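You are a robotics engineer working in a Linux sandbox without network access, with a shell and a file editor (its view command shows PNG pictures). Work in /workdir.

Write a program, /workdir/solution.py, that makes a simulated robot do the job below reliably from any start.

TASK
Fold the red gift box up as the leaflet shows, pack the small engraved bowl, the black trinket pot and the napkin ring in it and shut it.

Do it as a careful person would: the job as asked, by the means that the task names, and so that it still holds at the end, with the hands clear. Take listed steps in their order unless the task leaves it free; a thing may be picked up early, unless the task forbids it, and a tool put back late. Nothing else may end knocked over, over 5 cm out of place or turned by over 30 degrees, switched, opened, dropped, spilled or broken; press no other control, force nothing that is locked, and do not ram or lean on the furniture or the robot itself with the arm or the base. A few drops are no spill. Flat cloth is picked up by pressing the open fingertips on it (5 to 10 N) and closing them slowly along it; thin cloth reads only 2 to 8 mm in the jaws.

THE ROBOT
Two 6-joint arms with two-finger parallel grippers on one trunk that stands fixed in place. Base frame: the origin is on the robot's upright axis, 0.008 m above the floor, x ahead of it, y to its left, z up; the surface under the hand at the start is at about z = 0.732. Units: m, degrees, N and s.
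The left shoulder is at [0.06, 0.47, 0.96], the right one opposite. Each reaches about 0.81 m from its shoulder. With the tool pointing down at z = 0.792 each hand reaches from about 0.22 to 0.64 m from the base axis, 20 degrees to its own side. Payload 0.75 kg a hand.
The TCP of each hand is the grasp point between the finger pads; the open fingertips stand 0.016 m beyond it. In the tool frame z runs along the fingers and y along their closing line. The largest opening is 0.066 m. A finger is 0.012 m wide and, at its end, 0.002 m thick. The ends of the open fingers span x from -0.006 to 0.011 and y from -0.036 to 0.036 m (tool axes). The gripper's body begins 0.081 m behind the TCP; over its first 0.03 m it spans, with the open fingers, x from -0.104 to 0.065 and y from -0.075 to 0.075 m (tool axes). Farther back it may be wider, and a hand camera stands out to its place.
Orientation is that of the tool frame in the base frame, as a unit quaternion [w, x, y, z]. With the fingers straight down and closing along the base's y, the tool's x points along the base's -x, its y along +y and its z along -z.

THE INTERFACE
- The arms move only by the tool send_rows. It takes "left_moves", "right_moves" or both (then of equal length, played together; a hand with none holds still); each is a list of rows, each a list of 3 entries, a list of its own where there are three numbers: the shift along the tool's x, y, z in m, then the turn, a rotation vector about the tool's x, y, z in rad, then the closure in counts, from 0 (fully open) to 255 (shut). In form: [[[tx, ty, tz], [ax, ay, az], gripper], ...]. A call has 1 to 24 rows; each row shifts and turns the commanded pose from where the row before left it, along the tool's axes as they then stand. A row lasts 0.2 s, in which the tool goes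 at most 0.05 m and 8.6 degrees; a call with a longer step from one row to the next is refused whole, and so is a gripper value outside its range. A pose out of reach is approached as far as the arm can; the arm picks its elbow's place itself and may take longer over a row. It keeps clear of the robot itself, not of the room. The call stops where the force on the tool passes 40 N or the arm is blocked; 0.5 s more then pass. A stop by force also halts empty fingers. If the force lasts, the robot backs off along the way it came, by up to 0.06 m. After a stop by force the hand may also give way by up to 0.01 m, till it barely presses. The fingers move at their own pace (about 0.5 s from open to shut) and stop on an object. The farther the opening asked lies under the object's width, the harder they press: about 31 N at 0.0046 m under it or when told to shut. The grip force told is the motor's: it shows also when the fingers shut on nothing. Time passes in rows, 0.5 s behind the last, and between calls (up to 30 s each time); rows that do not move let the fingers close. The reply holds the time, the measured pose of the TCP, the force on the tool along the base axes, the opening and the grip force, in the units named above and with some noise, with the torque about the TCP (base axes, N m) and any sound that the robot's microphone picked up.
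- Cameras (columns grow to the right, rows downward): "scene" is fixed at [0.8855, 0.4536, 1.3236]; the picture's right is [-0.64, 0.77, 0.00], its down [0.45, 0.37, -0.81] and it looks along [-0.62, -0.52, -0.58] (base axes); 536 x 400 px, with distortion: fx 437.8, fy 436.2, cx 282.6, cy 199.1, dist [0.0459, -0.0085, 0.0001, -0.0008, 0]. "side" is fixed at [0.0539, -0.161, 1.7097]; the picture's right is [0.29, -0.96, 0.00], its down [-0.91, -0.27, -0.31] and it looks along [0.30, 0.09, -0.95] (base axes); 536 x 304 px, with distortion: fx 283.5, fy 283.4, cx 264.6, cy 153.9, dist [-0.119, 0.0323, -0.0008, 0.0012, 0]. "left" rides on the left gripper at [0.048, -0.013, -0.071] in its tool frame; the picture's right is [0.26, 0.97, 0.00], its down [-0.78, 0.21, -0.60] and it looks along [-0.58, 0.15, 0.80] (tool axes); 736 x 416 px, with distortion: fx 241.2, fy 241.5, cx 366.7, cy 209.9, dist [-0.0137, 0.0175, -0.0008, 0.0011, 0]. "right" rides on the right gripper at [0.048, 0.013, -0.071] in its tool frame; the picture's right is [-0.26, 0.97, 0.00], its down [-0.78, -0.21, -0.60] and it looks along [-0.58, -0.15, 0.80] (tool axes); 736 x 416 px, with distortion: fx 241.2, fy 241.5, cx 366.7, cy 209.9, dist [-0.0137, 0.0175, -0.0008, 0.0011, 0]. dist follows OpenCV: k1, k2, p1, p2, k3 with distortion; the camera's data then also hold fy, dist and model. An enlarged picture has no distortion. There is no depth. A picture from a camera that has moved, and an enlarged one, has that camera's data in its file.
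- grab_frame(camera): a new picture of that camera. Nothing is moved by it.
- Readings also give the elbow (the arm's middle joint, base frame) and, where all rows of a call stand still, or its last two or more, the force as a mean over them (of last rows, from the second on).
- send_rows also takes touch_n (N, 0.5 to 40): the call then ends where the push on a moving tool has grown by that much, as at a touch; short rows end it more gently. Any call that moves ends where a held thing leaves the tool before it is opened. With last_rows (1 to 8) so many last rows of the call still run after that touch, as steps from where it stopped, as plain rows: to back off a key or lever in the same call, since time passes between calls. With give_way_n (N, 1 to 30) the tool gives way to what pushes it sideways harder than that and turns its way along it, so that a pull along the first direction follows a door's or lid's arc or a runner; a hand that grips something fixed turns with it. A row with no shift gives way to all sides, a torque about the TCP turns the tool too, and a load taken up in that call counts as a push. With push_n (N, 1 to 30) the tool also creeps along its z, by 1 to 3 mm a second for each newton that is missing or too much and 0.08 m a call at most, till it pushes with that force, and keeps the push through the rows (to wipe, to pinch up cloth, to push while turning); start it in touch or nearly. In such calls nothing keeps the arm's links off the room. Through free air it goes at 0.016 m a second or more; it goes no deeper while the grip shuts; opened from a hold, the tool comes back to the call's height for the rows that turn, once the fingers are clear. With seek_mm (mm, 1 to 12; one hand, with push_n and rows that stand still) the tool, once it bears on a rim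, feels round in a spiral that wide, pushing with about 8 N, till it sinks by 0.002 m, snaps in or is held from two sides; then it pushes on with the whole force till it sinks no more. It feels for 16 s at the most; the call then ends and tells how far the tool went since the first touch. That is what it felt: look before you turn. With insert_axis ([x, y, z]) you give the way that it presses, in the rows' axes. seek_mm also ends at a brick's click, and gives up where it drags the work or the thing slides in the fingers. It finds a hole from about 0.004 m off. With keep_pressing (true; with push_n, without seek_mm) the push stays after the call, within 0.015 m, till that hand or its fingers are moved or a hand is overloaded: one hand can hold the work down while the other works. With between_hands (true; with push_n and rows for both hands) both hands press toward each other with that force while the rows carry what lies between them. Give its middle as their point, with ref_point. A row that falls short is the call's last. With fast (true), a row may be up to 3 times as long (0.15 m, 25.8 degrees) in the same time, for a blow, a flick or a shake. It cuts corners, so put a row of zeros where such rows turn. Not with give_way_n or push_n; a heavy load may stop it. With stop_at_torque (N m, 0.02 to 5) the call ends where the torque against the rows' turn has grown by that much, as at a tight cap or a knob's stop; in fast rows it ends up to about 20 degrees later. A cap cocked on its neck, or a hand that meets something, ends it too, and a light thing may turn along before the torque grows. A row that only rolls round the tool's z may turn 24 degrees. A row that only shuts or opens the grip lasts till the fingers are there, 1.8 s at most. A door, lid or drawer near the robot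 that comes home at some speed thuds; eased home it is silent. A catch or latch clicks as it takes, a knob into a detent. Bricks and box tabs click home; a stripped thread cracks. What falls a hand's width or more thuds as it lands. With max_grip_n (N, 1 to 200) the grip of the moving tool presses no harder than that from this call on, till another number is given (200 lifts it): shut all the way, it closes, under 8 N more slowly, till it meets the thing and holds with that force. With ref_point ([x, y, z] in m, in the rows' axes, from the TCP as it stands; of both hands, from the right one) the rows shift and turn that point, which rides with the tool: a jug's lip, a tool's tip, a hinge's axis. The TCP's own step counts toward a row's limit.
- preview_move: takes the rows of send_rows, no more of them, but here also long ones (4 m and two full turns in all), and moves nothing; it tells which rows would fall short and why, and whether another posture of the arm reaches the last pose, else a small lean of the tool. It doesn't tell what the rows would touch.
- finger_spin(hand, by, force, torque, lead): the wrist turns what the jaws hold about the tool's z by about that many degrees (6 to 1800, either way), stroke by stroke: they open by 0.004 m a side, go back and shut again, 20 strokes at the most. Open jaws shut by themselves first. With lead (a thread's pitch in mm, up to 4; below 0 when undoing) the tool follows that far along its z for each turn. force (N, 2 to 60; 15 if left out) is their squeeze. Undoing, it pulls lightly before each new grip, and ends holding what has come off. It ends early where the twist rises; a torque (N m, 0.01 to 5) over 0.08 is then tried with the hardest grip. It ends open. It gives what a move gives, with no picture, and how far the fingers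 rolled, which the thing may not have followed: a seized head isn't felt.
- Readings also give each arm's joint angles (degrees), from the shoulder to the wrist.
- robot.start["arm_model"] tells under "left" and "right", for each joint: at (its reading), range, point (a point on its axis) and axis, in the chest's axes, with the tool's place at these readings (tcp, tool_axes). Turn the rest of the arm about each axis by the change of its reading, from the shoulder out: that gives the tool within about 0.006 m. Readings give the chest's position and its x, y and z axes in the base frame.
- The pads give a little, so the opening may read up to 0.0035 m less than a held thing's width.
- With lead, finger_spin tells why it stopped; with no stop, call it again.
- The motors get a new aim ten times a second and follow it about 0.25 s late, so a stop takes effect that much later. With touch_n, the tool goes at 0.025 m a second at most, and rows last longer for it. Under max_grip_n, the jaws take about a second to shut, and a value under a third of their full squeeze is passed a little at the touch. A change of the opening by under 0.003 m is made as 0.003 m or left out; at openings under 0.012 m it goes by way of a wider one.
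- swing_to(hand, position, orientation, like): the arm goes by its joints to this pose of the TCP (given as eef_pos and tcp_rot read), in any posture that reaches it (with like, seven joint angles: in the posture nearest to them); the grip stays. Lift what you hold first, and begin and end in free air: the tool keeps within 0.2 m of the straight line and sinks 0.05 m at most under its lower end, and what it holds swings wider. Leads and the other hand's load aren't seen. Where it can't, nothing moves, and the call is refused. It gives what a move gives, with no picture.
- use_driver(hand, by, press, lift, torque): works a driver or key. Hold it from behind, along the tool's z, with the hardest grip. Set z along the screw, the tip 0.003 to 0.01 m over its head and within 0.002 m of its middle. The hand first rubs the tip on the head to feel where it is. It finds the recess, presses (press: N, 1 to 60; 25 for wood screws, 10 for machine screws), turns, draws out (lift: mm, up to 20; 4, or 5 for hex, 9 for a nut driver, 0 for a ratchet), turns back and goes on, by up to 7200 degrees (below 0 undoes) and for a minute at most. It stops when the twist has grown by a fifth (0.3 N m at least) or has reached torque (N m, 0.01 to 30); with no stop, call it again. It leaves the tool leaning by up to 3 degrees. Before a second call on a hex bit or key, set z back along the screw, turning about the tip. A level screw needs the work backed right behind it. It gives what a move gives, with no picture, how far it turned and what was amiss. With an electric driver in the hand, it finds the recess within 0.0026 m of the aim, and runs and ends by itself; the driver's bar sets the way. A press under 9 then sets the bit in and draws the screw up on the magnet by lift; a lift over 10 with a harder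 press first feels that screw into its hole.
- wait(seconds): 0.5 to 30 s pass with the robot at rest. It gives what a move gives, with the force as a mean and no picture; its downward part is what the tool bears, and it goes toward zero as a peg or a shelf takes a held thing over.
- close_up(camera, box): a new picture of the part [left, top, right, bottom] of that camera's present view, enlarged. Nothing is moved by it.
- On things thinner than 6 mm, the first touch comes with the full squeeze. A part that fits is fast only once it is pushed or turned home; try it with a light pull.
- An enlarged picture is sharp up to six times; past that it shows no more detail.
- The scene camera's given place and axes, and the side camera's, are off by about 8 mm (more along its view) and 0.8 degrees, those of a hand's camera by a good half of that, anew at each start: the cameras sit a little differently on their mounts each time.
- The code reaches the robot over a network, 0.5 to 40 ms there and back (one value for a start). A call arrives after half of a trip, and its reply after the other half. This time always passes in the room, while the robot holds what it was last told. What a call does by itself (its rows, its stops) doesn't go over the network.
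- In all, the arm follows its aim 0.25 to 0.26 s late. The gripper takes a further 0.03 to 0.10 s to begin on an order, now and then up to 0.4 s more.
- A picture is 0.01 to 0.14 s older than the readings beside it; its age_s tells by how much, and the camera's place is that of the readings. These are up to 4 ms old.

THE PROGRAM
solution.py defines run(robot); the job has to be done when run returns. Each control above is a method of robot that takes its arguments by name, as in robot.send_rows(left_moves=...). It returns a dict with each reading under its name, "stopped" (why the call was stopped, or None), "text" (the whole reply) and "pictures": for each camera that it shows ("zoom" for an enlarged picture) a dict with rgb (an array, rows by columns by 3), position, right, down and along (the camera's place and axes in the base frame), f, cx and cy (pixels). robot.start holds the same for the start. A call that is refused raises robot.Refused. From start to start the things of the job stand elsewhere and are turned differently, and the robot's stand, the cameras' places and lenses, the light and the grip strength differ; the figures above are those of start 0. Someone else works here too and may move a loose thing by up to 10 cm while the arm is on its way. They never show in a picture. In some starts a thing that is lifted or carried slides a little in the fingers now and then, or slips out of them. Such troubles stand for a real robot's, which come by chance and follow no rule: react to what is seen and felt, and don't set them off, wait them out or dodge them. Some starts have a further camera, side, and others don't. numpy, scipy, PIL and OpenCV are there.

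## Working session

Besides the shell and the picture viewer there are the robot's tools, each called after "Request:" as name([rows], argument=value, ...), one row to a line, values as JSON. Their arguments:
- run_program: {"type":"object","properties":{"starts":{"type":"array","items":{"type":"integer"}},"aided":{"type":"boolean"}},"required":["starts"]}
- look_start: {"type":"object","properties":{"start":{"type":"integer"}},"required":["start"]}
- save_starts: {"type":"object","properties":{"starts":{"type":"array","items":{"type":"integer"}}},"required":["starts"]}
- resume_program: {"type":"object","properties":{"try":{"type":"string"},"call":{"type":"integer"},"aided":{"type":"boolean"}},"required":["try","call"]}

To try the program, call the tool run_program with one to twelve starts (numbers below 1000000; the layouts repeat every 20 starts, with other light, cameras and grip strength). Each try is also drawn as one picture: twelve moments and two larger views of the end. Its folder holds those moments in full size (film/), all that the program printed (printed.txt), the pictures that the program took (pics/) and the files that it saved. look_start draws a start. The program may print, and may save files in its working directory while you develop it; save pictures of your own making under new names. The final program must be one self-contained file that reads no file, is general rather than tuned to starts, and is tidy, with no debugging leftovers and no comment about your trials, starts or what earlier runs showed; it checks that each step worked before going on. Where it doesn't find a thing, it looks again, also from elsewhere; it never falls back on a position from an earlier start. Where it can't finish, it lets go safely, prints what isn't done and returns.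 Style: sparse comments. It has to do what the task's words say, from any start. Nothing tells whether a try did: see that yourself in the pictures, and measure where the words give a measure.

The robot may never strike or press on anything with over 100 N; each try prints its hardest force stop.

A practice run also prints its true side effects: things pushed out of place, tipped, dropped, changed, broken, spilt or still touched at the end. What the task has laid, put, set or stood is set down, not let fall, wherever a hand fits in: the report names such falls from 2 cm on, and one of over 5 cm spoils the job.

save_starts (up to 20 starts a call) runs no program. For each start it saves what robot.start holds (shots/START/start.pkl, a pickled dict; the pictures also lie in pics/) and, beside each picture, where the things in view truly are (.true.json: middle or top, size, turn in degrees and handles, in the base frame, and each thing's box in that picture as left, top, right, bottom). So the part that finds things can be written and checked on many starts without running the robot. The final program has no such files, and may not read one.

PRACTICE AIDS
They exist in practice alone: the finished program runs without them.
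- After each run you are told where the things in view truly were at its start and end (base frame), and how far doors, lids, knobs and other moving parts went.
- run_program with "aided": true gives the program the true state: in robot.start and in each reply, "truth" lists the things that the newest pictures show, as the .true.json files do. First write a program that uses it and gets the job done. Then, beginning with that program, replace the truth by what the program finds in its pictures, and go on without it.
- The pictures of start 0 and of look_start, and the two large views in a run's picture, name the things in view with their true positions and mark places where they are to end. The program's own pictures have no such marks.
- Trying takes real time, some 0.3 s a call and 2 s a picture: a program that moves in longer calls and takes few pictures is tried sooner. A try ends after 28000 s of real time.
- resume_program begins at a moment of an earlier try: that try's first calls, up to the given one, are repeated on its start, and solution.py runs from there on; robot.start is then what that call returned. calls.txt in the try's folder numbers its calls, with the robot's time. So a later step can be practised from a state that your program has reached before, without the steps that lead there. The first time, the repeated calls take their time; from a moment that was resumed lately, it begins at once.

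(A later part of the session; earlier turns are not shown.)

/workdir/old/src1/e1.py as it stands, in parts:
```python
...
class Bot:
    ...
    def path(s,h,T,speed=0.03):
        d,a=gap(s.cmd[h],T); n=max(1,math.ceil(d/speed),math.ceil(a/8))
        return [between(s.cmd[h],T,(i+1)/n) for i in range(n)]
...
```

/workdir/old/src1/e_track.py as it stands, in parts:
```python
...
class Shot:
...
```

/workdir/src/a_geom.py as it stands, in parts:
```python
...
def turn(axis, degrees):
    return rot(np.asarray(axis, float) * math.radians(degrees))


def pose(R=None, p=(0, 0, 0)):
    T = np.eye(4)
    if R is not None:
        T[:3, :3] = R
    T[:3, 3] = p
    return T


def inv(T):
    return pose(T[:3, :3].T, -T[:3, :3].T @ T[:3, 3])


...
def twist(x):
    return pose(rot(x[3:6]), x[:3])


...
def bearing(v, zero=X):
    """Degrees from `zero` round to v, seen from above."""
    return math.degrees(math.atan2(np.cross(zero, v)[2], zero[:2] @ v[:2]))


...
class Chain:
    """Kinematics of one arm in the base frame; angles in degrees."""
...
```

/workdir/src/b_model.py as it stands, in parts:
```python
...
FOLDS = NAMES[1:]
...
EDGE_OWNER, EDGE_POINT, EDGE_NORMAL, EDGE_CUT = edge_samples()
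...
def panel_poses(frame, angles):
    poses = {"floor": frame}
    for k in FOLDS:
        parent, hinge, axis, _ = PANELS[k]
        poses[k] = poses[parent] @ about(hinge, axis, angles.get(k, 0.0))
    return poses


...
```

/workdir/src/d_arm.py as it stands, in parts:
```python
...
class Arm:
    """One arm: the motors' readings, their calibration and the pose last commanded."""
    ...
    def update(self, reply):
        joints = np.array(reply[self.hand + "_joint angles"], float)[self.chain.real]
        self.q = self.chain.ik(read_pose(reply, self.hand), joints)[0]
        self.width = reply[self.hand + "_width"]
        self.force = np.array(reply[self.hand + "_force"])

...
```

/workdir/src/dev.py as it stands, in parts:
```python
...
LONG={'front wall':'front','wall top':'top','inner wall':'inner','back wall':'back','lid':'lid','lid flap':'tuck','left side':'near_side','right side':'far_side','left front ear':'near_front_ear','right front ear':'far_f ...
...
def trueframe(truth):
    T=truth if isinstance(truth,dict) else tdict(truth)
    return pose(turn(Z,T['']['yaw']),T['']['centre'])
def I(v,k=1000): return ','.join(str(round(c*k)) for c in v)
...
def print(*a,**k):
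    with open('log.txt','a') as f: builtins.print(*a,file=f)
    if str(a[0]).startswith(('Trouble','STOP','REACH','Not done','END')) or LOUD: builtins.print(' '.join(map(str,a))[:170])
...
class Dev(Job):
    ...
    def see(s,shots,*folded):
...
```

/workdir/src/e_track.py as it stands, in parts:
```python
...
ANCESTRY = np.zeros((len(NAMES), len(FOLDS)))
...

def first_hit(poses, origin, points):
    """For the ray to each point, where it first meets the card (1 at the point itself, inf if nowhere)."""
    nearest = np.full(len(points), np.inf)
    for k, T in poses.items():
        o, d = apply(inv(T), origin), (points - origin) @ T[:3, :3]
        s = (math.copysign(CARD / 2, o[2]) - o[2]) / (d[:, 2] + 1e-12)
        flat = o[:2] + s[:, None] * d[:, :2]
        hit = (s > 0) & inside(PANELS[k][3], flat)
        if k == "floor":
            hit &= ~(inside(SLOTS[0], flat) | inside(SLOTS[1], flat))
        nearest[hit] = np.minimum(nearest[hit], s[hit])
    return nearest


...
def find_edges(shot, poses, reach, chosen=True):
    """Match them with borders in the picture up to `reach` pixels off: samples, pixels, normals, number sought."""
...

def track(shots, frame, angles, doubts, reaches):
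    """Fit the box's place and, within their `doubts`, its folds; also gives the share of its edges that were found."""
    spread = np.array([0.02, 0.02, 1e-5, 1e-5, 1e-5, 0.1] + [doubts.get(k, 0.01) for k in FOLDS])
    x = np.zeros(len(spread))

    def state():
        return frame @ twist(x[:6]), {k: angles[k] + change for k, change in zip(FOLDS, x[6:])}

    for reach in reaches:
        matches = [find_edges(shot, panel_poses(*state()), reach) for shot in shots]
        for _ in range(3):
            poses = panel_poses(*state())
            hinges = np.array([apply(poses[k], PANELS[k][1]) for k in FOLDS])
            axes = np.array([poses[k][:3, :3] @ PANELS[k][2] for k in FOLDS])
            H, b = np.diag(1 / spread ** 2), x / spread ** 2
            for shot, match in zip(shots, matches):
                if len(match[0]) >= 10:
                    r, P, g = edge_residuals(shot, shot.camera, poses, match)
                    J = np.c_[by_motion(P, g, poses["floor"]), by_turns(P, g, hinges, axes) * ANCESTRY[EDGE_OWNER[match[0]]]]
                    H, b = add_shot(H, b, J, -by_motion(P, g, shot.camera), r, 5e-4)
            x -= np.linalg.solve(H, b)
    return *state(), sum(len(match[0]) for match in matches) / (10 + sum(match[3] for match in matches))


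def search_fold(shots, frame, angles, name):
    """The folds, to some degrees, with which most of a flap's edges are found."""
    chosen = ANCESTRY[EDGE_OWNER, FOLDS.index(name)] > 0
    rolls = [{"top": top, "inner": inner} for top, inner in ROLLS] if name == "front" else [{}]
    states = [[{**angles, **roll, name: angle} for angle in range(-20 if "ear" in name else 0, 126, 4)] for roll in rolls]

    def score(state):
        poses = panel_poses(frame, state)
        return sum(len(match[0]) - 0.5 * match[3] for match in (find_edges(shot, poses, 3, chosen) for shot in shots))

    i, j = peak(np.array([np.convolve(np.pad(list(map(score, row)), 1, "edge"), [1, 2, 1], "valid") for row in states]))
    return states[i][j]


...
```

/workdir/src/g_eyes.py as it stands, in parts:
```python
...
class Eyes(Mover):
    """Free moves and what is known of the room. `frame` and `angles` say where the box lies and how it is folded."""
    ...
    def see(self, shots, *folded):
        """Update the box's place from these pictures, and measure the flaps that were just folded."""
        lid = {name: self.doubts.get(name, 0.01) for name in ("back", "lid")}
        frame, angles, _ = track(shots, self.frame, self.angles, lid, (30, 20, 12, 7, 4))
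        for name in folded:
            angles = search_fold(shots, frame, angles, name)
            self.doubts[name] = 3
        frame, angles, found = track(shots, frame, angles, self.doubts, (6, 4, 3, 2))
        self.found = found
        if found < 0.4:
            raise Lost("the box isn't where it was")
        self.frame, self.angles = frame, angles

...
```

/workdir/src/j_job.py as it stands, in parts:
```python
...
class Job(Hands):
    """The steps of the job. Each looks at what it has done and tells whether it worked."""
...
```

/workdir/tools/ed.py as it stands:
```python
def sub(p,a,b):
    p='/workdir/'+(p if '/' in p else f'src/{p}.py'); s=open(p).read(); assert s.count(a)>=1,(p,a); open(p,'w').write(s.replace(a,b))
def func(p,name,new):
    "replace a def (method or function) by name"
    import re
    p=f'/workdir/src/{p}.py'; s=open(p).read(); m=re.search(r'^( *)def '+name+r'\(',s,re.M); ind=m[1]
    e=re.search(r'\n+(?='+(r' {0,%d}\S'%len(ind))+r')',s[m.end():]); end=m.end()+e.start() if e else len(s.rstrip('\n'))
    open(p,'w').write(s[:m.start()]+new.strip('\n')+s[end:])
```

Request:
run_program(starts=[202,204,207,212], aided=true)

```text
start 202: the program ran to its end; ended at 1131 s after 525 calls; force stops 5, the hardest at 42 N; side effects: none; picture: runs/094_start202/film.png
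truly, at the start (base frame, m): red gift box middle [0.28, 0.073, 0.733], turned 25.0 degrees; small engraved bowl middle [0.276, -0.232, 0.744], turned -70.0 degrees; red gift box inside top [0.28, 0.074, 0.735], turned 25.0 degrees; black trinket pot middle [0.346, -0.168, 0.744], turned -177.0 degrees; napkin ring middle [0.534, -0.166, 0.744], turned -121.0 degrees; red gift box inner wall middle [0.354, -0.083, 0.733], turned to -0.0 degrees (shut 90.0, open 0.0); red gift box wall top middle [0.342, -0.056, 0.733], turned to -0.0 degrees (shut 90.0, open 0.0); red gift box back wall middle [0.232, 0.175, 0.733], turned to -0.0 degrees (shut 90.0, open 0.0); red gift box front wall middle [0.329, -0.029, 0.733], turned to -0.0 degrees (shut 90.0, open 0.0); red gift box right side middle [0.391, 0.126, 0.733], turned to 0.0 degrees (shut 90.0, open 0.0); red gift box left side middle [0.169, 0.02, 0.733], turned to 0.0 degrees (shut 90.0, open 0.0); red gift box right back ear middle [0.343, 0.227, 0.733], turned to 0.0 degrees (shut 90.0, open 0.0); red gift box left back ear middle [0.121, 0.122, 0.733], turned to 0.0 degrees (shut 90.0, open 0.0); red gift box right front ear middle [0.44, 0.024, 0.733], turned to -0.0 degrees (shut 90.0, open 0.0); red gift box left front ear middle [0.218, -0.082, 0.733], turned to -0.0 degrees (shut 90.0, open 0.0); red gift box lid middle [0.185, 0.273, 0.733], turned to -0.0 degrees (shut 90.0, open 0.0)
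truly, at the end (base frame, m): red gift box middle [0.359, 0.001, 0.733], turned 1.0 degrees; small engraved bowl middle [0.325, -0.368, 0.744], turned -76.0 degrees; red gift box inside top [0.359, 0.003, 0.735], turned 1.0 degrees; black trinket pot middle [0.419, -0.375, 0.744], turned -113.0 degrees; napkin ring middle [0.537, -0.37, 0.744], turned -122.0 degrees; red gift box lid flap middle [0.355, 0.326, 0.733], turned to 0.0 degrees (shut 90.0, open 0.0); red gift box left lid wing middle [0.244, 0.224, 0.733], turned to 0.1 degrees (shut 90.0, open 0.0); red gift box lid middle [0.356, 0.222, 0.733], turned to 0.0 degrees (shut 90.0, open 0.0); red gift box wall top middle [0.361, -0.117, 0.778], turned to 58.4 degrees (shut 90.0, open 0.0); red gift box inner wall middle [0.361, -0.099, 0.802], turned to 19.5 degrees (shut 90.0, open 0.0); red gift box right lid wing middle [0.469, 0.227, 0.733], turned to 0.1 degrees (shut 90.0, open 0.0); red gift box left back ear middle [0.289, 0.086, 0.761], turned to 84.4 degrees (shut 90.0, open 0.0); red gift box front wall middle [0.361, -0.102, 0.754], turned to 52.1 degrees (shut 90.0, open 0.0); red gift box back wall middle [0.358, 0.114, 0.733], turned to -0.0 degrees (shut 90.0, open 0.0); red gift box left front ear middle [0.292, -0.086, 0.761], turned to 84.8 degrees (shut 90.0, open 0.0); red gift box right back ear middle [0.428, 0.087, 0.762], turned to 86.2 degrees (shut 90.0, open 0.0)
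truly, parts that move: red gift box inner wall turns from 90 (shut) to 0 (open) degrees: -0 at the start, -0 to 40.6 on the way, 19.5 at the end; red gift box wall top turns from 90 (shut) to 0 (open) degrees: -0 at the start, -2.2 to 99.7 on the way, 58.4 at the end; red gift box back wall turns from 90 (shut) to 0 (open) degrees: -0 at the start, -0.1 to 0.1 on the way, -0 at the end; red gift box front wall turns from 90 (shut) to 0 (open) degrees: -0 at the start, -0 to 90.7 on the way, 52.1 at the end; red gift box right side turns from 90 (shut) to 0 (open) degrees: 0 at the start, 0 to 144.3 on the way, 85.3 at the end; red gift box left side turns from 90 (shut) to 0 (open) degrees: 0 at the start, 0 to 147.2 on the way, 86.7 at the end; red gift box right back ear turns from 90 (shut) to 0 (open) degrees: 0 at the start, -22.2 to 147.5 on the way, 86.2 at the end; red gift box left back ear turns from 90 (shut) to 0 (open) degrees: 0 at the start, -29.4 to 144.6 on the way, 84.4 at the end
STOP stopped in row 9 (right hand): the held thing left the tool; the commanded pose is now the measured one
Trouble: stopped in row 9 (right hand): the held thing left the tool; the commanded pose is now the measured one
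STOP stopped in row 13 (right hand): the force on the tool passed its limit at 40 N (the readings are from after th
Trouble: stopped in row 13 (right hand): the force on the tool passed its limit at 40 N (the readings are from after the stop); the commanded pose is now the measured one
STOP stopped in row 13 (right hand): the force on the tool passed its limit at 41 N (the readings are from after th
Trouble: stopped in row 13 (right hand): the force on the tool passed its limit at 41 N (the readings are from after the stop); the commanded pose is now the measured one
STOP stopped in row 13 (right hand): the force on the tool passed its limit at 40 N (the readings are from after th
Trouble: stopped in row 13 (right hand): the force on the tool passed its limit at 40 N (the readings are from after the stop); the commanded pose is now the measured one
STOP stopped in row 13 (right hand): the force on the tool passed its limit at 41 N (the readings are from after th
Trouble: stopped in row 13 (right hand): the force on the tool passed its limit at 41 N (the readings are from after the stop); the commanded pose is now the measured one
STOP stopped in row 13 (right hand): the force on the tool passed its limit at 42 N (the readings are from after th
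Trouble: stopped in row 13 (right hand): the force on the tool passed its limit at 42 N (the readings are from after the stop); the commanded pose is now the measured one
Not done 7 the front wall
END F=52 T=58

start 204: the program ran to its end; ended at 1893 s after 891 calls; force stops 4, the hardest at 58 N; side effects: none; picture: runs/094_start204/film.png
truly, at the start (base frame, m): red gift box middle [0.415, 0.158, 0.745], turned 16.0 degrees; small engraved bowl middle [0.299, -0.177, 0.756], turned -69.0 degrees; red gift box inside top [0.414, 0.16, 0.746], turned 16.0 degrees; black trinket pot middle [0.413, -0.122, 0.754], turned -136.0 degrees; napkin ring middle [0.62, -0.077, 0.755], turned -170.0 degrees; red gift box back wall middle [0.384, 0.267, 0.745], turned to -0.0 degrees (shut 90.0, open 0.0); red gift box right back ear middle [0.502, 0.3, 0.745], turned to 0.0 degrees (shut 90.0, open 0.0); red gift box right side middle [0.533, 0.192, 0.745], turned to 0.0 degrees (shut 90.0, open 0.0); red gift box left back ear middle [0.265, 0.232, 0.745], turned to 0.0 degrees (shut 90.0, open 0.0); red gift box left side middle [0.296, 0.124, 0.745], turned to 0.0 degrees (shut 90.0, open 0.0); red gift box lid middle [0.354, 0.371, 0.745], turned to 0.0 degrees (shut 90.0, open 0.0); red gift box front wall middle [0.446, 0.049, 0.745], turned to -0.0 degrees (shut 90.0, open 0.0); red gift box left front ear middle [0.327, 0.016, 0.745], turned to -0.0 degrees (shut 90.0, open 0.0); red gift box right lid wing middle [0.461, 0.405, 0.745], turned to 0.0 degrees (shut 90.0, open 0.0); red gift box left lid wing middle [0.245, 0.343, 0.745], turned to 0.0 degrees (shut 90.0, open 0.0); red gift box wall top middle [0.454, 0.02, 0.745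], turned to -0.0 degrees (shut 90.0, open 0.0)
truly, at the end (base frame, m): red gift box middle [0.378, -0.109, 0.745], turned -1.0 degrees; small engraved bowl middle [0.386, -0.141, 0.759], turned 23.0 degrees; red gift box inside top [0.378, -0.107, 0.746], turned -1.0 degrees; black trinket pot middle [0.334, -0.085, 0.757], turned 180.0 degrees; napkin ring middle [0.43, -0.085, 0.758], turned 176.0 degrees; red gift box wall top middle [0.377, -0.192, 0.798], turned to 93.2 degrees (shut 90.0, open 0.0); red gift box left front ear middle [0.31, -0.191, 0.771], turned to 89.6 degrees (shut 90.0, open 0.0); red gift box front wall middle [0.377, -0.196, 0.772], turned to 89.5 degrees (shut 90.0, open 0.0); red gift box lid flap middle [0.377, -0.184, 0.778], turned to 88.0 degrees (shut 90.0, open 0.0); red gift box inner wall middle [0.377, -0.189, 0.771], turned to 86.0 degrees (shut 90.0, open 0.0); red gift box right front ear middle [0.444, -0.193, 0.771], turned to 89.6 degrees (shut 90.0, open 0.0); red gift box left lid wing middle [0.288, -0.104, 0.779], turned to 94.1 degrees (shut 90.0, open 0.0); red gift box lid middle [0.378, -0.102, 0.799], turned to 91.6 degrees (shut 90.0, open 0.0); red gift box left side middle [0.282, -0.108, 0.772], turned to 91.2 degrees (shut 90.0, open 0.0); red gift box right lid wing middle [0.469, -0.107, 0.779], turned to 93.0 degrees (shut 90.0, open 0.0); red gift box right side middle [0.474, -0.11, 0.772], turned to 91.1 degrees (shut 90.0, open 0.0)
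truly, parts that move: red gift box back wall turns from 90 (shut) to 0 (open) degrees: -0 at the start, -1.6 to 90.5 on the way, 87.6 at the end; red gift box right back ear turns from 90 (shut) to 0 (open) degrees: 0 at the start, -26.6 to 150.3 on the way, 89.5 at the end; red gift box right side turns from 90 (shut) to 0 (open) degrees: 0 at the start, 0 to 145.9 on the way, 91.1 at the end; red gift box left back ear turns from 90 (shut) to 0 (open) degrees: 0 at the start, -27.3 to 154.3 on the way, 89.6 at the end; red gift box left side turns from 90 (shut) to 0 (open) degrees: 0 at the start, 0 to 146.1 on the way, 91.2 at the end; red gift box lid turns from 90 (shut) to 0 (open) degrees: 0 at the start, -0.8 to 92.3 on the way, 91.6 at the end; red gift box front wall turns from 90 (shut) to 0 (open) degrees: -0 at the start, -0 to 90.6 on the way, 89.5 at the end; red gift box left front ear turns from 90 (shut) to 0 (open) degrees: -0 at the start, -27.4 to 146.5 on the way, 89.6 at the end
STOP stopped in row 4 (left hand): the force on the tool passed its limit at 45 N (the readings are from after the 
Trouble: stopped in row 4 (left hand): the force on the tool passed its limit at 45 N (the readings are from after the stop); the commanded pose is now the measured one
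STOP stopped in row 1 (right hand): the force on the tool passed its limit at 58 N (the readings are from after the
REACH clock: 728.1
left_eef_pos: [0.2814, -0.0566, 0.8161]
left_tcp_rot: [0.101, -0.537, 0.821, -0.164]
left_force: [2.4, -0.8, 20.5]
left_wrist_torque: [-0.37, -0.24, -0
Trouble: a pose was out of reach
REACH clock: 851.3
left_eef_pos: [0.2779, -0.0753, 0.8152]
left_tcp_rot: [0.094, -0.536, 0.822, -0.167]
left_force: [4.8, -12.9, 19.9]
left_wrist_torque: [-0.03, -0.03, 0
Trouble: a pose was out of reach
REACH clock: 962.1
left_eef_pos: [0.2819, -0.0712, 0.8143]
left_tcp_rot: [0.095, -0.534, 0.824, -0.165]
left_force: [3.5, -2.5, 20.3]
left_wrist_torque: [-0.49, -0.21, -0
Trouble: a pose was out of reach
REACH clock: 1073.5
left_eef_pos: [0.2845, -0.067, 0.8139]
left_tcp_rot: [0.093, -0.528, 0.828, -0.167]
left_force: [7.3, -18.1, 27.1]
left_wrist_torque: [-0.14, -0.08, 0
Trouble: a pose was out of reach
STOP stopped in row 1 (left hand): the force on the tool passed its limit at 40 N (the readings are from after the 
STOP stopped in row 1 (left hand): the force on the tool passed its limit at 40 N (the readings are from after the 
END B=88 F=90 K=88 L=92 T=93

start 207: the program ran to its end; ended at 1648 s after 776 calls; force stops 1, the hardest at 50 N; side effects: none; picture: runs/094_start207/film.png
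truly, at the start (base frame, m): red gift box middle [0.428, 0.134, 0.751], turned 0.0 degrees; small engraved bowl middle [0.379, -0.136, 0.761], turned -74.0 degrees; red gift box inside top [0.428, 0.136, 0.752], turned 0.0 degrees; black trinket pot middle [0.472, -0.155, 0.761], turned -124.0 degrees; napkin ring middle [0.607, -0.096, 0.761], turned -65.0 degrees; red gift box inner wall middle [0.429, -0.038, 0.751], turned to -0.0 degrees (shut 90.0, open 0.0); red gift box left front ear middle [0.306, 0.021, 0.751], turned to -0.0 degrees (shut 90.0, open 0.0); red gift box wall top middle [0.429, -0.009, 0.751], turned to -0.0 degrees (shut 90.0, open 0.0); red gift box left side middle [0.305, 0.133, 0.751], turned to 0.0 degrees (shut 90.0, open 0.0); red gift box left back ear middle [0.304, 0.246, 0.751], turned to 0.0 degrees (shut 90.0, open 0.0); red gift box front wall middle [0.429, 0.021, 0.751], turned to -0.0 degrees (shut 90.0, open 0.0); red gift box back wall middle [0.427, 0.247, 0.751], turned to -0.0 degrees (shut 90.0, open 0.0); red gift box left lid wing middle [0.314, 0.358, 0.751], turned to 0.0 degrees (shut 90.0, open 0.0); red gift box right front ear middle [0.552, 0.023, 0.751], turned to -0.0 degrees (shut 90.0, open 0.0); red gift box lid middle [0.426, 0.355, 0.751], turned to 0.0 degrees (shut 90.0, open 0.0); red gift box right side middle [0.551, 0.135, 0.751], turned to 0.0 degrees (shut 90.0, open 0.0)
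truly, at the end (base frame, m): red gift box middle [0.388, -0.165, 0.751], turned -1.0 degrees; small engraved bowl middle [0.391, -0.191, 0.764], turned 11.0 degrees; red gift box inside top [0.388, -0.164, 0.752], turned -1.0 degrees; black trinket pot middle [0.339, -0.147, 0.764], turned -164.0 degrees; napkin ring middle [0.441, -0.154, 0.764], turned -29.0 degrees; red gift box inner wall middle [0.385, -0.301, 0.802], turned to 18.9 degrees (shut 90.0, open 0.0); red gift box left front ear middle [0.308, -0.253, 0.785], turned to 77.6 degrees (shut 90.0, open 0.0); red gift box wall top middle [0.384, -0.302, 0.773], turned to 55.9 degrees (shut 90.0, open 0.0); red gift box front wall middle [0.385, -0.277, 0.76], turned to 20.8 degrees (shut 90.0, open 0.0); red gift box lid flap middle [0.389, -0.127, 0.943], turned to 75.6 degrees (shut 90.0, open 0.0); red gift box right front ear middle [0.463, -0.257, 0.785], turned to 77.6 degrees (shut 90.0, open 0.0); red gift box left side middle [0.283, -0.163, 0.776], turned to 71.8 degrees (shut 90.0, open 0.0); red gift box left lid wing middle [0.29, -0.093, 0.866], turned to 69.1 degrees (shut 90.0, open 0.0); red gift box lid middle [0.39, -0.076, 0.87], turned to 57.7 degrees (shut 90.0, open 0.0); red gift box left back ear middle [0.313, -0.082, 0.785], turned to 93.4 degrees (shut 90.0, open 0.0); red gift box right side middle [0.492, -0.168, 0.776], turned to 72.0 degrees (shut 90.0, open 0.0)
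truly, parts that move: red gift box inner wall turns from 90 (shut) to 0 (open) degrees: -0 at the start, -0 to 41.5 on the way, 18.9 at the end; red gift box left front ear turns from 90 (shut) to 0 (open) degrees: -0 at the start, -26.7 to 147.3 on the way, 77.6 at the end; red gift box wall top turns from 90 (shut) to 0 (open) degrees: -0 at the start, -3.3 to 100.7 on the way, 55.9 at the end; red gift box left side turns from 90 (shut) to 0 (open) degrees: 0 at the start, 0 to 145.8 on the way, 71.8 at the end; red gift box left back ear turns from 90 (shut) to 0 (open) degrees: 0 at the start, -26.6 to 156.9 on the way, 93.4 at the end; red gift box front wall turns from 90 (shut) to 0 (open) degrees: -0 at the start, -0.1 to 90.7 on the way, 20.8 at the end; red gift box back wall turns from 90 (shut) to 0 (open) degrees: -0 at the start, -0.9 to 90.8 on the way, 53.3 at the end; red gift box left lid wing turns from 90 (shut) to 0 (open) degrees: 0 at the start, 0 to 160.5 on the way, 69.1 at the end
STOP stopped in row 13 (right hand): the force on the tool passed its limit at 50 N (the readings are from after th
Trouble: stopped in row 13 (right hand): the force on the tool passed its limit at 50 N (the readings are from after the stop); the commanded pose is now the measured one
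Trouble: the box isn't where it was
Trouble: the box isn't where it was
Trouble: the box isn't where it was
Trouble: the box isn't where it was
Trouble: the box isn't where it was
Not done 14 shutting the lid
END B=53 F=21 K=76 L=58 T=56

start 212: the program ran to its end; ended at 1357 s after 648 calls; force stops 0; side effects: none; picture: runs/094_start212/film.png
truly, at the start (base frame, m): red gift box middle [0.377, -0.009, 0.747], turned 2.0 degrees; small engraved bowl middle [0.304, -0.256, 0.758], turned -94.0 degrees; red gift box inside top [0.377, -0.007, 0.749], turned 2.0 degrees; black trinket pot middle [0.556, -0.155, 0.758], turned 83.0 degrees; napkin ring middle [0.416, -0.265, 0.757], turned -2.0 degrees; red gift box inner wall middle [0.383, -0.181, 0.747], turned to -0.0 degrees (shut 90.0, open 0.0); red gift box wall top middle [0.382, -0.152, 0.747], turned to -0.0 degrees (shut 90.0, open 0.0); red gift box left side middle [0.254, -0.013, 0.747], turned to 0.0 degrees (shut 90.0, open 0.0); red gift box left back ear middle [0.25, 0.1, 0.747], turned to 0.0 degrees (shut 90.0, open 0.0); red gift box back wall middle [0.373, 0.105, 0.747], turned to -0.0 degrees (shut 90.0, open 0.0); red gift box front wall middle [0.381, -0.122, 0.747], turned to -0.0 degrees (shut 90.0, open 0.0); red gift box right front ear middle [0.504, -0.117, 0.747], turned to -0.0 degrees (shut 90.0, open 0.0); red gift box left front ear middle [0.258, -0.125, 0.747], turned to -0.0 degrees (shut 90.0, open 0.0); red gift box left lid wing middle [0.257, 0.212, 0.747], turned to 0.0 degrees (shut 90.0, open 0.0); red gift box lid middle [0.369, 0.213, 0.747], turned to 0.0 degrees (shut 90.0, open 0.0); red gift box right side middle [0.5, -0.004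, 0.747], turned to 0.0 degrees (shut 90.0, open 0.0)
truly, at the end (base frame, m): red gift box middle [0.389, -0.103, 0.747], turned -1.0 degrees; small engraved bowl middle [0.386, -0.141, 0.761], turned -8.0 degrees; red gift box inside top [0.389, -0.101, 0.749], turned -1.0 degrees; black trinket pot middle [0.439, -0.082, 0.761], turned 83.0 degrees; napkin ring middle [0.336, -0.079, 0.76], turned -2.0 degrees; red gift box wall top middle [0.388, -0.187, 0.801], turned to 81.1 degrees (shut 90.0, open 0.0); red gift box left front ear middle [0.32, -0.186, 0.774], turned to 89.6 degrees (shut 90.0, open 0.0); red gift box front wall middle [0.388, -0.19, 0.774], turned to 89.5 degrees (shut 90.0, open 0.0); red gift box inner wall middle [0.388, -0.183, 0.775], turned to 98.0 degrees (shut 90.0, open 0.0); red gift box lid flap middle [0.388, -0.178, 0.771], turned to 85.7 degrees (shut 90.0, open 0.0); red gift box right front ear middle [0.455, -0.187, 0.774], turned to 89.6 degrees (shut 90.0, open 0.0); red gift box left side middle [0.292, -0.102, 0.774], turned to 89.6 degrees (shut 90.0, open 0.0); red gift box left lid wing middle [0.298, -0.098, 0.776], turned to 92.8 degrees (shut 90.0, open 0.0); red gift box lid middle [0.389, -0.096, 0.797], turned to 94.2 degrees (shut 90.0, open 0.0); leaflet middle [0.618, 0.286, 0.878], turned -70.0 degrees; red gift box right lid wing middle [0.478, -0.1, 0.776], turned to 95.9 degrees (shut 90.0, open 0.0)
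truly, parts that move: red gift box inner wall turns from 90 (shut) to 0 (open) degrees: -0 at the start, -0 to 109.8 on the way, 98 at the end; red gift box wall top turns from 90 (shut) to 0 (open) degrees: -0 at the start, -0.9 to 102.1 on the way, 81.1 at the end; red gift box left side turns from 90 (shut) to 0 (open) degrees: 0 at the start, 0 to 146.7 on the way, 89.6 at the end; red gift box left back ear turns from 90 (shut) to 0 (open) degrees: 0 at the start, -27.9 to 146.4 on the way, 89.5 at the end; red gift box back wall turns from 90 (shut) to 0 (open) degrees: -0 at the start, -0.8 to 90.5 on the way, 88.1 at the end; red gift box front wall turns from 90 (shut) to 0 (open) degrees: -0 at the start, -0 to 90.5 on the way, 89.5 at the end; red gift box right front ear turns from 90 (shut) to 0 (open) degrees: -0 at the start, -27.9 to 150.7 on the way, 89.6 at the end; red gift box left front ear turns from 90 (shut) to 0 (open) degrees: -0 at the start, -27.9 to 148.8 on the way, 89.6 at the end
REACH clock: 674.1
left_eef_pos: [0.2784, -0.0848, 0.819]
left_tcp_rot: [0.083, -0.548, 0.809, -0.194]
left_force: [2.4, -4.7, 16.2]
left_wrist_torque: [-0.38, -0.19, -0.
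Trouble: a pose was out of reach
END B=88 F=90 K=86 L=94 T=81
```

```bash
cd /workdir; for s in 202 207; do echo "#### $s"; sed -n '/== 7/,/== 8/p' runs/094_start$s/log.txt | cut -c1-200 | head -40; done
```

```text
#### 202
== 7 the front wall
288 see 0.89 367,-4,733y-0 F-2 T2 I3 fS83 | 
292 see 0.86 366,-2,733y-0 I5 fS83 | 
298 see 0.97 367,-3,733y-0 F-2 T2 I3 | 
315 see 0.96 369,-2,733y1 F-0 T5 I11 | I=15 T=-1 box=361,-3,733y1 fBE=86 nBE=84
325 see 0.95 369,-2,733y1 F35 T7 I14 | F=37 I=20 T=1
339 see 0.96 369,-2,733y1 F17 T58 I16 | F=20 I=14 T=58 box=361,-4,733y1
351 see 0.95 370,-2,733y1 F16 T59 I16 | box=362,-3,733y2 fS=85 nS=87
STOP stopped in row 13 (right hand): the force on the tool passed its limit at 40 N (the readings are from after th
Trouble: stopped in row 13 (right hand): the force on the tool passed its limit at 40 N (the readings are from after the stop); the commanded pose is now the measured one
368 see 0.89 370,1,733y1 F52 T61 I16 | F=50 I=20 box=363,1,733y2 nS=86
372 see 0.84 369,4,733y2 T63 | 
378 see 0.62 369,3,733y2 F50 T91 I92 fFE95 | 
390 see 0.85 371,3,733y1 F44 T56 I21 | F=43 nS=87
STOP stopped in row 13 (right hand): the force on the tool passed its limit at 41 N (the readings are from after th
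Trouble: stopped in row 13 (right hand): the force on the tool passed its limit at 41 N (the readings are from after the stop); the commanded pose is now the measured one
406 see 0.75 369,12,733y2 F45 T57 I32 fFE93 | F=52 box=364,6,733y2
410 see 0.87 369,10,733y2 F47 I31 | 
416 see 0.87 371,8,733y2 F52 T61 I17 fFE98 | 
428 see 0.69 372,6,733y1 F47 T87 I85 nFE80 | F=42 box=364,7,733y2
STOP stopped in row 13 (right hand): the force on the tool passed its limit at 40 N (the readings are from after th
Trouble: stopped in row 13 (right hand): the force on the tool passed its limit at 40 N (the readings are from after the stop); the commanded pose is now the measured one
444 see 0.81 372,14,733y2 F50 T43 I43 fFE97 | F=52 I=19 box=364,12,733y2
448 see 0.84 370,15,733y2 T41 I43 fFE95 | 
456 see 0.85 365,-2,733y0 T39 I44 fFE94 | F=51 box=359,-5,733y1
462 see 0.87 367,-3,733y0 F52 T60 I16 fFE97 | 
474 see 0.76 366,-3,733y-0 F44 T88 I86 | F=43 box=359,-4,733y0
STOP stopped in row 13 (right hand): the force on the tool passed its limit at 41 N (the readings are from after th
Trouble: stopped in row 13 (right hand): the force on the tool passed its limit at 41 N (the readings are from after the stop); the commanded pose is now the measured one
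490 see 0.91 367,0,733y0 F53 T55 I23 | F=52 I=20 box=359,-2,733y1
494 see 0.87 365,2,733y0 T47 I36 | 
500 see 0.80 367,1,733y-0 F53 T48 I65 | 
512 see 0.85 367,0,733y0 F44 T57 I20 | F=43 box=359,-1,733y1
STOP stopped in row 13 (right hand): the force on the tool passed its limit at 42 N (the readings are from after th
Trouble: stopped in row 13 (right hand): the force on the tool passed its limit at 42 N (the readings are from after the stop); the commanded pose is now the measured one
Not done 7 the front wall
END F=52 T=58
#### 207
== 7 the front wall
262 see 0.91 363,-5,750y-1 F-1 T2 I2 | 
266 see 0.91 362,-5,750y-1  | 
272 see 0.91 363,-5,750y-1 F-1 T2 I2 | 
289 see 0.92 364,-2,750y1 F0 T5 I11 | I=15 T=-1 box=361,-2,751y1
299 see 0.91 364,-2,750y1 F36 T7 I12 | F=37 I=20 T=1
313 see 0.87 363,-1,750y1 F19 T93 I88 | F=18 I=14 T=59
325 see 0.64 363,-9,750y1 F20 T61 I17 | box=360,-1,751y1 fS=86 nS=86
STOP stopped in row 13 (right hand): the force on the tool passed its limit at 50 N (the readings are from after th
Trouble: stopped in row 13 (right hand): the force on the tool passed its limit at 50 N (the readings are from after the stop); the commanded pose is now the measured one
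342 see 0.34 363,-9,750y1 F20 T61 I17 | F=49 I=20 box=360,4,751y1 fBE=86
Trouble: the box isn't where it was
356 see 0.69 363,5,750y1 F20 | 
360 see 0.77 362,4,750y1 F48 T90 I92 | 
KEEP 08 360
== 8 squaring the back ears
```

```bash
cd /workdir && for s in 204 212; do echo "#### $s"; sed -n '/== 7/,/== 8/p' runs/094_start$s/log.txt | grep -v '^left_' | cut -c1-180 | head -60; done; grep -n -i reach runs/094_start212/calls.txt | cut -c1-600 | head
```

```text
#### 204
== 7 the front wall
271 see 0.93 361,-6,744y-1 F-2 T2 I3 | 
275 see 0.92 361,-7,744y-1  | 
281 see 0.92 361,-6,744y-1 F-2 T3 I2 | fBE=87
297 see 0.93 363,-5,744y-0 F-0 T5 I11 | I=12 T=1 box=352,-9,745y0
307 see 0.94 363,-5,744y-0 F37 T8 I11 | F=38 I=16 T=5
321 see 0.81 364,-5,744y0 F30 T91 I89 | F=22 I=11 T=58
333 see 0.70 363,-12,744y-0 F24 T62 I12 | box=352,-8,745y0 fS=86 nS=87
339 rolled r[22,-61,54] e[2,14,37] F[5,4,-22]37 w28 | F=89 I=9 T=92 fFE=105 fS=91 nFE=91 nS=89
STOP stopped in row 1 (right hand): the force on the tool passed its limit at 58 N (the readings are from after the
343 rocked r[32,-61,77] e[4,1,12] F[1,1,-2]4 w0 | F=61 I=18 T=69 box=353,-8,745y0 fFE=88 fS=86 nFE=86 nS=86
REACH clock: 728.1
Trouble: a pose was out of reach
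363 see 0.61 351,18,744y-1 F84 T59 I24 | F=45 I=17 T=58 box=339,4,745y-2 nBE=85 nS=87
367 see 0.85 349,8,744y-2 F82 I28 | 
375 see 0.85 363,-5,744y-0 F81 I29 | box=353,-9,745y0
381 see 0.79 364,7,744y-0 F82 T50 I36 | 
393 see 0.40 363,7,744y0 F12 T87 I87 | box=353,-7,745y0
399 rolled r[23,-80,19] e[3,-5,2] F[0,4,0]18 w36 | F=90 I=43 T=97 fFE=93 fS=90 nFE=93 nS=90
402 rocked r[26,-92,18] e[0,0,0] F[-1,-1,1]10 w8 | I=110 T=70 box=354,-6,745y1 fFE=90 fS=88 nFE=90 nS=88
SOUND heard: click, click
REACH clock: 851.3
Trouble: a pose was out of reach
420 see 0.65 365,-8,744y-1 F96 T56 I21 | I=99 T=80 box=355,-6,745y-1 fS=89 nS=89
424 see 0.81 364,-2,744y-0 F96 T56 I23 | 
430 see 0.64 365,-9,744y-1 F97 T57 I19 | 
442 see 0.47 366,-7,744y-0 F112 T37 I23 fS86 | box=355,-4,745y0 fS=91 nS=91
447 rolled r[18,-76,13] e[-2,-1,-4] F[1,1,1]8 w28 | 
450 rocked r[18,-77,12] e[0,0,0] F[0,-1,-2]6 w8 | T=81
REACH clock: 962.1
Trouble: a pose was out of reach
469 see 0.53 363,-8,744y-1 F117 T37 I20 | I=92 T=87 box=354,-3,745y-1
473 see 0.67 363,3,744y-1 F117 T36 I20 | 
479 see 0.94 364,6,744y-1 F84 T58 I41 | 
491 see 0.52 370,6,744y-1 F83 T90 I90 nS85 fS87 | box=353,-2,745y-1
496 rolled r[21,-79,14] e[1,-4,-3] F[0,3,1]11 w29 | I=93 T=86 box=354,-2,745y-1
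499 rocked r[23,-86,12] e[0,0,0] F[-1,-1,1]12 w8 | I=95 box=355,0,745y-1
REACH clock: 1073.5
Trouble: a pose was out of reach
520 see 0.73 368,11,744y-3 F82 T54 I39 fS87 | I=89 T=90 box=356,1,745y-3 nS=89
524 see 0.85 366,6,744y-3 T53 I36 fS87 | 
530 see 0.77 367,10,744y-3 F83 T54 I37 fS87 | box=356,0,745y-3
542 see 0.55 373,9,744y-3 F83 T91 I91 nS86 | box=357,1,745y-3 nS=91
547 rolled r[20,-79,14] e[0,-4,-3] F[1,3,1]12 w28 | I=90 T=89
STOP stopped in row 1 (left hand): the force on the tool passed its limit at 40 N (the readings are from after the 
550 rocked r[27,-79,23] e[1,1,4] F[1,1,-1]8 w8 | B=2 I=93 L=1 T=87 box=363,9,751y-2t3
560 rest l[-75,-70,58] e[-3,4,0] F[2,-3,-31]29 w0 r[29,-75,32] e[3,5,13] F[0,0,-1]7 w9 | B=3 I=86 L=0 T=94 box=372,14,760y-4t9 nW=1
564 rest l[-75,-70,57] e[-3,5,0] F[2,-3,-32]35 w0 r[28,-74,32] e[3,6,13] F[0,0,-2]9 w9 | box=371,15,760y-4t9
567 rest l[-76,-70,57] e[-3,5,0] F[2,-4,-33]34 w0 r[28,-74,32] e[3,6,13] F[0,0,-2]8 w9 | 
570 rest l[-76,-70,57] e[-3,5,0] F[2,-4,-33]34 w0 r[28,-75,32] e[3,5,13] F[0,0,-1]8 w9 | T=95
574 rest l[-76,-69,57] e[-3,5,0] F[2,-4,-35]37 w0 r[28,-74,32] e[2,6,12] F[0,0,-1]8 w9 | B=2 T=94 box=371,15,759y-4t9
577 rest l[-76,-69,57] e[-3,6,0] F[2,-5,-35]36 w0 r[27,-74,31] e[2,6,12] F[0,-1,2]8 w9 | box=370,15,759y-4t8
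STOP stopped in row 1 (left hand): the force on the tool passed its limit at 40 N (the readings are from after the 
588 see 0.62 378,22,744y-5 F89 T90 I90 | B=0 T=93 box=366,18,745y-5
KEEP 08 588
== 8 squaring the back ears
#### 212
== 7 the front wall
244 see 0.96 360,-5,748y-1 F-1 T2 I2 | box=362,-10,747y0
248 see 0.91 359,-5,748y-0  | 
254 see 0.95 360,-5,748y-1 F-1 T2 I2 | 
271 see 0.95 362,-4,748y1 F0 T4 I10 | F=1 I=13 T=-1 box=364,-8,747y1
281 see 0.95 362,-3,748y1 F36 T8 I10 | F=37 I=19 T=1 fFE=87
295 see 0.95 362,-3,748y1 F17 T58 I14 | F=17 I=14 T=59
307 see 0.93 360,-3,748y-0 F17 T59 I13 | box=362,-8,747y0 fFE=88 fS=87 nS=87
313 rolled r[19,-74,19] e[-1,1,3] F[-3,-1,8]7 w28 | F=89 I=53 T=98 fFE=90 fS=90 nFE=90 nS=90
316 rocked r[19,-83,20] e[0,0,0] F[-2,-3,12]17 w8 | F=90 I=110 T=70 fS=88 nS=88
SOUND heard: click, click
REACH clock: 674.1
Trouble: a pose was out of reach
334 see 0.57 360,-9,748y-1 F93 T93 I90 | I=98 T=81 box=362,-8,747y-1 fS=89 nS=89
KEEP 08 334
== 8 squaring the back ears
```

```bash
cd /workdir && sed -n '308,326p' runs/094_start212/calls.txt | cut -c1-260; grep -A22 'REACH' runs/094_start212/log.txt | head -12; grep -rh "out of reach" runs/*/printed.txt runs/*/log.txt | grep -v Trouble | cut -c1-300 | sort | uniq -c | head; cat src/x_front.py
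```

```text
308 639.7 s send_rows
309 641.7 s send_rows
310 647.2 s send_rows
311 648.8 s send_rows
312 654.1 s send_rows
313 657.3 s send_rows
314 658.4 s send_rows
315 663.6 s send_rows
316 664.4 s send_rows
317 665.7 s send_rows
318 668.8 s send_rows
319 670.8 s send_rows
320 672.5 s send_rows
321 673.4 s send_rows
322 674.1 s send_rows
323 675.7 s send_rows
324 676.8 s send_rows
325 678.5 s send_rows
326 682.3 s send_rows
REACH clock: 674.1
left_eef_pos: [0.2784, -0.0848, 0.819]
left_tcp_rot: [0.083, -0.548, 0.809, -0.194]
left_force: [2.4, -4.7, 16.2]
left_wrist_torque: [-0.38, -0.19, -0.07]
left_width: 0.0
left_grip_force: 25.1
left_joint angles: [73.7, 46.3, 0.0, 68.0, -21.0, 48.7
Trouble: a pose was out of reach
334 see 0.57 360,-9,748y-1 F93 T93 I90 | I=98 T=81 box=362,-8,747y-1 fS=89 nS=89
KEEP 08 334
== 8 squaring the back ears
      4     raise Failed(stop or "a pose was out of reach")
      3 <run_path>.Failed: a pose was out of reach
      1 left hand out of reach, approached as far as the arm can: row 11 (row 11: the arm would meet the robot's body; short by 0.004 m and 0.0 degrees)
      1 right hand out of reach, approached as far as the arm can: row 14 (row 14: the arm would meet the robot's body; short by 0.014 m and 0.0 degrees)
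      1 right hand out of reach, approached as far as the arm can: row 22 (row 22: the arm would meet the robot's body; short by 0.009 m and 0.0 degrees)
from dev import *  # BUILD-DROP
class Fr(Dev):
    watch=False
    def pic(s,tag,y=-110): s.snap(tag,mm(0,y,30),0.3); s.say(tag,s.left,s.right)
    def rest(s,t):
        super().rest(t)
        if s.watch: s.pic('rest')
    fine=0
    def braced(s,arm,steps):
        if not s.fine: return super().braced(arm,steps)
        for i in range(0,len(steps),s.fine):
            super().braced(arm,steps[i:i+s.fine]); s.say(f'b{i}',arm)
            if i>=s.last: raise Failed('enough')
    def raise_front(s):
        arm=s.right
        def at(y,z,push=0): return Step(s.tool(mm(0,y,z),(0,-28),Y),0.0,s.push(0,push,0),0.004)
        s.travel(arm,at(-209,1).T,0.0,clear=0.04)
        s.braced(arm,[at(-197,1,4),at(-189,21,4),at(-175,48,3),at(-133,84,2),at(-101,93,2),at(-80,93,1)])
        s.say('raised',arm)
        s.braced(arm,[at(-105,90),at(-135,80),at(-165,65)])
    def crease_top(s):
        arm=s.right
        def at(front,top,off=0.0,opening=0.0):
            along=turn(-X,front+top)@Y
            T=s.frame@tool(-HALF_Y*Y+turn(-X,front)@(-WALL*Y)-(off-0.002)*along,along,Y)
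            return Step(T,opening,speed=0.006)
        s.travel(arm,at(45,10,0.07).T,0.05,clear=0.11)
        s.go(arm,at(45,10,0,0.05),at(52,3,0,0.02),Step())
        s.grip(arm,0.0); s.say('pinched',arm)
        s.go(arm,at(35,35),at(20,70),at(8,100),at(4,122),Step()); s.rest(7); s.say('bent')
        s.go(arm,at(10,90),at(18,66))
        s.grip(arm,0.04)
        s.go(arm,at(18,66,0.07,0.04)); s.say('left')
    def right_side(s,arm,sx):
        def at(x,push=0): return Step(s.tool(mm(sx*(x-33),62*arm.side,38),(0,14*arm.side),-arm.side*X),force=s.push(-sx*push,0,0),speed=0.004)
        s.travel(arm,at(125).T,OPEN,clear=0.1)
        s.braced(arm,[at(96,5),Step(),Step()]); s.say('side',arm)
        s.rest(7); s.say('side',arm)
        s.braced(arm,[at(112)]); s.say('side',arm)
    def land(s,arm,*a):
        super().land(arm,*a)
        if s.watch: s.say('land',arm)
    def roll(s):
        arm=s.right
        def at(front,up=45,lean=52,opening=66,down=0):
            tip=turn(-X,front)@mm(20,-up,-1.6)-HALF_Y*Y
            return Step(s.tool(tip,(0,-lean),Y,-opening/2000),opening/1000,s.push(0,front/60,-down),0.004)
        s.travel(arm,at(2,75,42).T,OPEN,clear=0.11)
        s.braced(arm,[at(f,45,42+f/8) for f in np.linspace(2,82,8)]); s.say('up',arm)
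        for st in (at(82,45,52,42),at(82,44,25,38),at(79,40,2,42,2),at(86,38,0,28,2),at(86,28,0,28,4),at(86,19,0,28,4)):
            s.braced(arm,[st]); s.say('roll',arm)
        s.keep('s')
        s.grip(arm,0.0); s.say('gripped',arm)
```

```bash
cd /workdir && cat tools/t3.py | head -40; nproc; ls runs/094_start202/*.pkl | wc -l; du -sh runs; df -h /workdir | tail -1
```

```text
from sv import *
rows={k:[] for k in ITEMS}; ims=[]
for n in STARTS:
    d,s,S=setup(n); z=s.frame[2,3]-.0016; G=s.frame@inv(trueframe(d['start']['truth']))
    for k in ITEMS:
        if n==100 and 'bowl' in k: continue
        t=d['truth'][k]; c=apply(G,t['centre']); xs,ys=(np.arange(v-.05,v+.05,.0007) for v in c[:2])
        best=max((r[0],h,r[1],r[2]) for h in np.arange(.008,.034,.001) for r in find_rims(S[k],xs,ys,z+h,.1)[:1])
        one=[(find_rims([sh],xs,ys,z+.022,.1))[0] for sh in S[k]]
        a=np.linspace(0,6.28,24)[:,None]; P=best[2]+best[3]*np.linspace(.5,.75,4)[None,:,None]*np.stack([np.cos(a),np.sin(a),0*a],-1)
        col=S[k][0].lookup(S[k][0].rgb,P)[0]; sat=np.median(col[...,2]/(col[...,0]+1))
        rows[k].append(f"{n} size{t['size'][0]*1000:.0f}x{t['size'][2]*1000:.0f} two: {best[0]:.2f} h{best[1]*1000:.0f} D{best[3]*2000:.0f} e{((best[2]-c)[:2]*1000)} | "+' '.join(f"{o[0]:.2f} D{o[2]*2000:.0f} d{np.linalg.norm((o[1]-best[2])[:2])*1000:.1f}" for o in one)+f' b/r {sat:.2f}')
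        if n in(112,116,104):
            sh=min((sh for sh in S['cal']+S['survey']+sum((S[j] for j in ITEMS),[]) if sh.lookup(sh.red,(c+.04*np.array([[X,-X,Y,-Y]])))[1].all() and (sh.camera[2,3]-z)/np.linalg.norm(sh.camera[:3,3]-c)<.72),key=lambda sh:apply(inv(sh.camera),c)[2])
            e=unit(c-sh.camera[:3,3]); u=unit(np.cross(e,Z)); v=np.cross(e,u); g=np.linspace(-.04,.04,200)
            ims.append(sh.lookup(sh.rgb,c+g[:,None,None]*v+g[None,:,None]*u)[0][...,::-1])
for k in ITEMS: print(k); print('\n'.join(rows[k]))
sheet(ims,9,170)
2
55
3.3G	runs
/dev/vda        252G  4.8G   77G   6% /
```

```bash
cd /workdir && cat > tools/sb.py <<'E'
"benchmark of Eyes.see on saved see*.pkl"
import sys,glob,pickle,time; sys.path.insert(0,'/workdir/src')
from dev import *
import builtins; print=builtins.print
def load(f):
    d=pickle.load(open(f,'rb')); arms={}
    for h,(m,o,nm,ch) in d['cal'].items():
        a=Arm.__new__(Arm); a.chain=Chain.__new__(Chain); a.chain.__dict__.update(ch); a.mount,a.offsets,a.nominal_mount,a.hand=m,o,nm,h; arms[h]=a
    d['shots']=[]
    for h,n,q,w,p in d['raw']: a=arms[h]; a.q,a.width=q,w; d['shots'].append(Shot(p,a))
    d['true']={k:d['truth'][t]['now'] for t,k in LONG.items() if t in d['truth']}
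    return d
@functools.cache
def gauge(run):
    fs=sorted(glob.glob(run+'/see*.pkl')); d=pickle.load(open(fs[0],'rb')); out=[]
    for f in fs[1:]:
        e=pickle.load(open(f,'rb'))
        if 'front' in e['folded']: break
        out.append((e['frame'],trueframe(d['truth']))); d=e
    return np.median([(a-b)[:3,3] for a,b in out[-5:]],0),np.median([bearing(a[:3,0])-bearing(b[:3,0]) for a,b in out[-5:]])
def ref(f,d):
    p,y=gauge(f.rsplit('/',1)[0]); T=trueframe(d['truth']); T=pose(turn(Z,y)@T[:3,:3],T[:3,3]+p); T[2,3]=d['frame'][2,3]; return T
def eyes(f,d,noise=(.003,-.004,0,0,0,.015)):
    s=Job.__new__(Job); s.frame=ref(f,d)@twist(np.array(noise)); s.angles=dict(d['angles']); s.doubts=dict(d['doubts']); return s
if __name__=='__main__':
    for f in sorted(glob.glob(f'runs/{sys.argv[1]}*/see*.pkl')):
        d=load(f)
        if not any(sys.argv[2] in k and ('ear' in k)==('ear' in sys.argv[2]) for k in d['folded']): continue
        s=eyes(f,d); t=time.time()
        if 'front' in d['folded']: s.angles.update({k:v for k,v in d['true'].items() if k not in('front','top','inner')})
        try: s.see(d['shots'],*d['folded'])
        except Failed: pass
        ks=('front','top','inner') if 'front' in d['folded'] else d['folded']; E=inv(ref(f,d))@s.frame
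        bad=max(abs(s.angles[k]-d['true'][k]) for k in ks)>float(sys.argv[3]) or np.abs(E[:2,3]).max()>.003
        print(f"\n{f[14:17]}/{f[-7:-4]} {s.found:.2f} e{I(E[:2,3])} "+' '.join(f"{s.angles[k]:.0f}/{d['true'][k]:.0f}" for k in ks)+f' {time.time()-t:.0f}s' if bad else '.',end='',flush=True)
E
PYTHONPATH=tools python3 - <<'E'
from ed import *
sub('src/e_track.py','def track(shots, frame, angles, doubts, reaches):','def track(shots, frame, angles, doubts, reaches, chosen=True):')
sub('src/e_track.py','find_edges(shot, panel_poses(*state()), reach) for','find_edges(shot, panel_poses(*state()), reach, chosen) for')
sub('src/e_track.py','''    chosen = ANCESTRY[EDGE_OWNER, FOLDS.index(name)] > 0
''','''    chosen = riding_on([name])
''')
sub('src/e_track.py','''def first_hit(''','''def riding_on(folds):
    """Which edge samples move with any of these folds."""
    return ANCESTRY[:, [FOLDS.index(k) for k in folds]].any(1)[EDGE_OWNER]


def first_hit(''')
sub('src/g_eyes.py','lid, (30, 20, 12, 7, 4))','lid, (30, 20, 12, 7, 4), ~riding_on(folded))')
E
time python3 tools/sb.py 094 front 10
```

```text
.........
202/406 0.64 e0,-1 53/52 91/58 92/20 2s
202/416 0.51 e1,-17 72/52 54/58 38/20 2s.
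202/444 0.73 e0,-2 54/52 52/58 68/19 2s
202/462 0.63 e2,-1 52/51 91/58 92/19 2s.
202/490 0.63 e1,0 53/52 91/58 92/20 2s
202/500 0.63 e1,0 53/52 91/58 92/20 2s
202/512 0.79 e1,0 43/43 90/58 91/20 2s....
204/321 0.81 e2,0 31/22 91/58 89/11 2s
204/333 0.89 e2,-1 30/22 91/58 89/11 2s
204/363 0.80 e-1,0 46/45 90/58 91/17 2s
204/381 0.83 e-1,-1 46/45 89/58 90/17 2s
204/393 0.84 e-1,-1 46/45 89/58 91/17 2s
204/420 0.67 e-1,-7 97/90 56/80 20/99 2s
204/430 0.65 e0,-7 97/90 57/80 19/99 2s
204/442 0.50 e-1,-7 120/90 32/80 18/99 2s
204/469 0.55 e0,-8 119/90 33/87 18/92 2s
204/479 0.62 e-1,-7 97/90 54/87 31/92 2s
204/491 0.70 e0,-1 91/90 56/87 36/92 2s
204/520 0.63 e-2,-8 97/90 62/90 17/89 2s
204/530 0.92 e-1,-3 93/90 55/90 31/89 2s
204/542 0.81 e-1,-3 93/90 56/90 35/89 2s
204/588 0.93 e-1,0 90/90 56/93 39/86 2s....
207/313 0.78 e1,1 27/18 90/59 90/14 2s
207/325 0.84 e1,0 26/18 91/59 90/14 2s
207/342 0.60 e1,0 49/49 91/59 92/20 2s
207/360 0.75 e0,0 49/49 89/59 92/20 2s......
212/334 0.65 e0,-6 97/90 55/81 19/98 2s
real	1m30.069s
user	1m29.749s
sys	0m0.368s
```

```bash
cd /workdir && python3 - <<'E'
import sys; sys.path.insert(0,'tools')
from sb import *
rows=[]
for f in ('204/see321','202/see462','204/see430'):
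    d=load(f'runs/094_start{f}.pkl'); rows.append(np.hstack([p['rgb'][:,100:640,::-1] for *_,p in d['raw']]))
cv2.imwrite('/tmp/a.png',cv2.resize(np.vstack(rows),None,fx=.85,fy=.85,interpolation=cv2.INTER_AREA))
E
```

```text
(no output)
```

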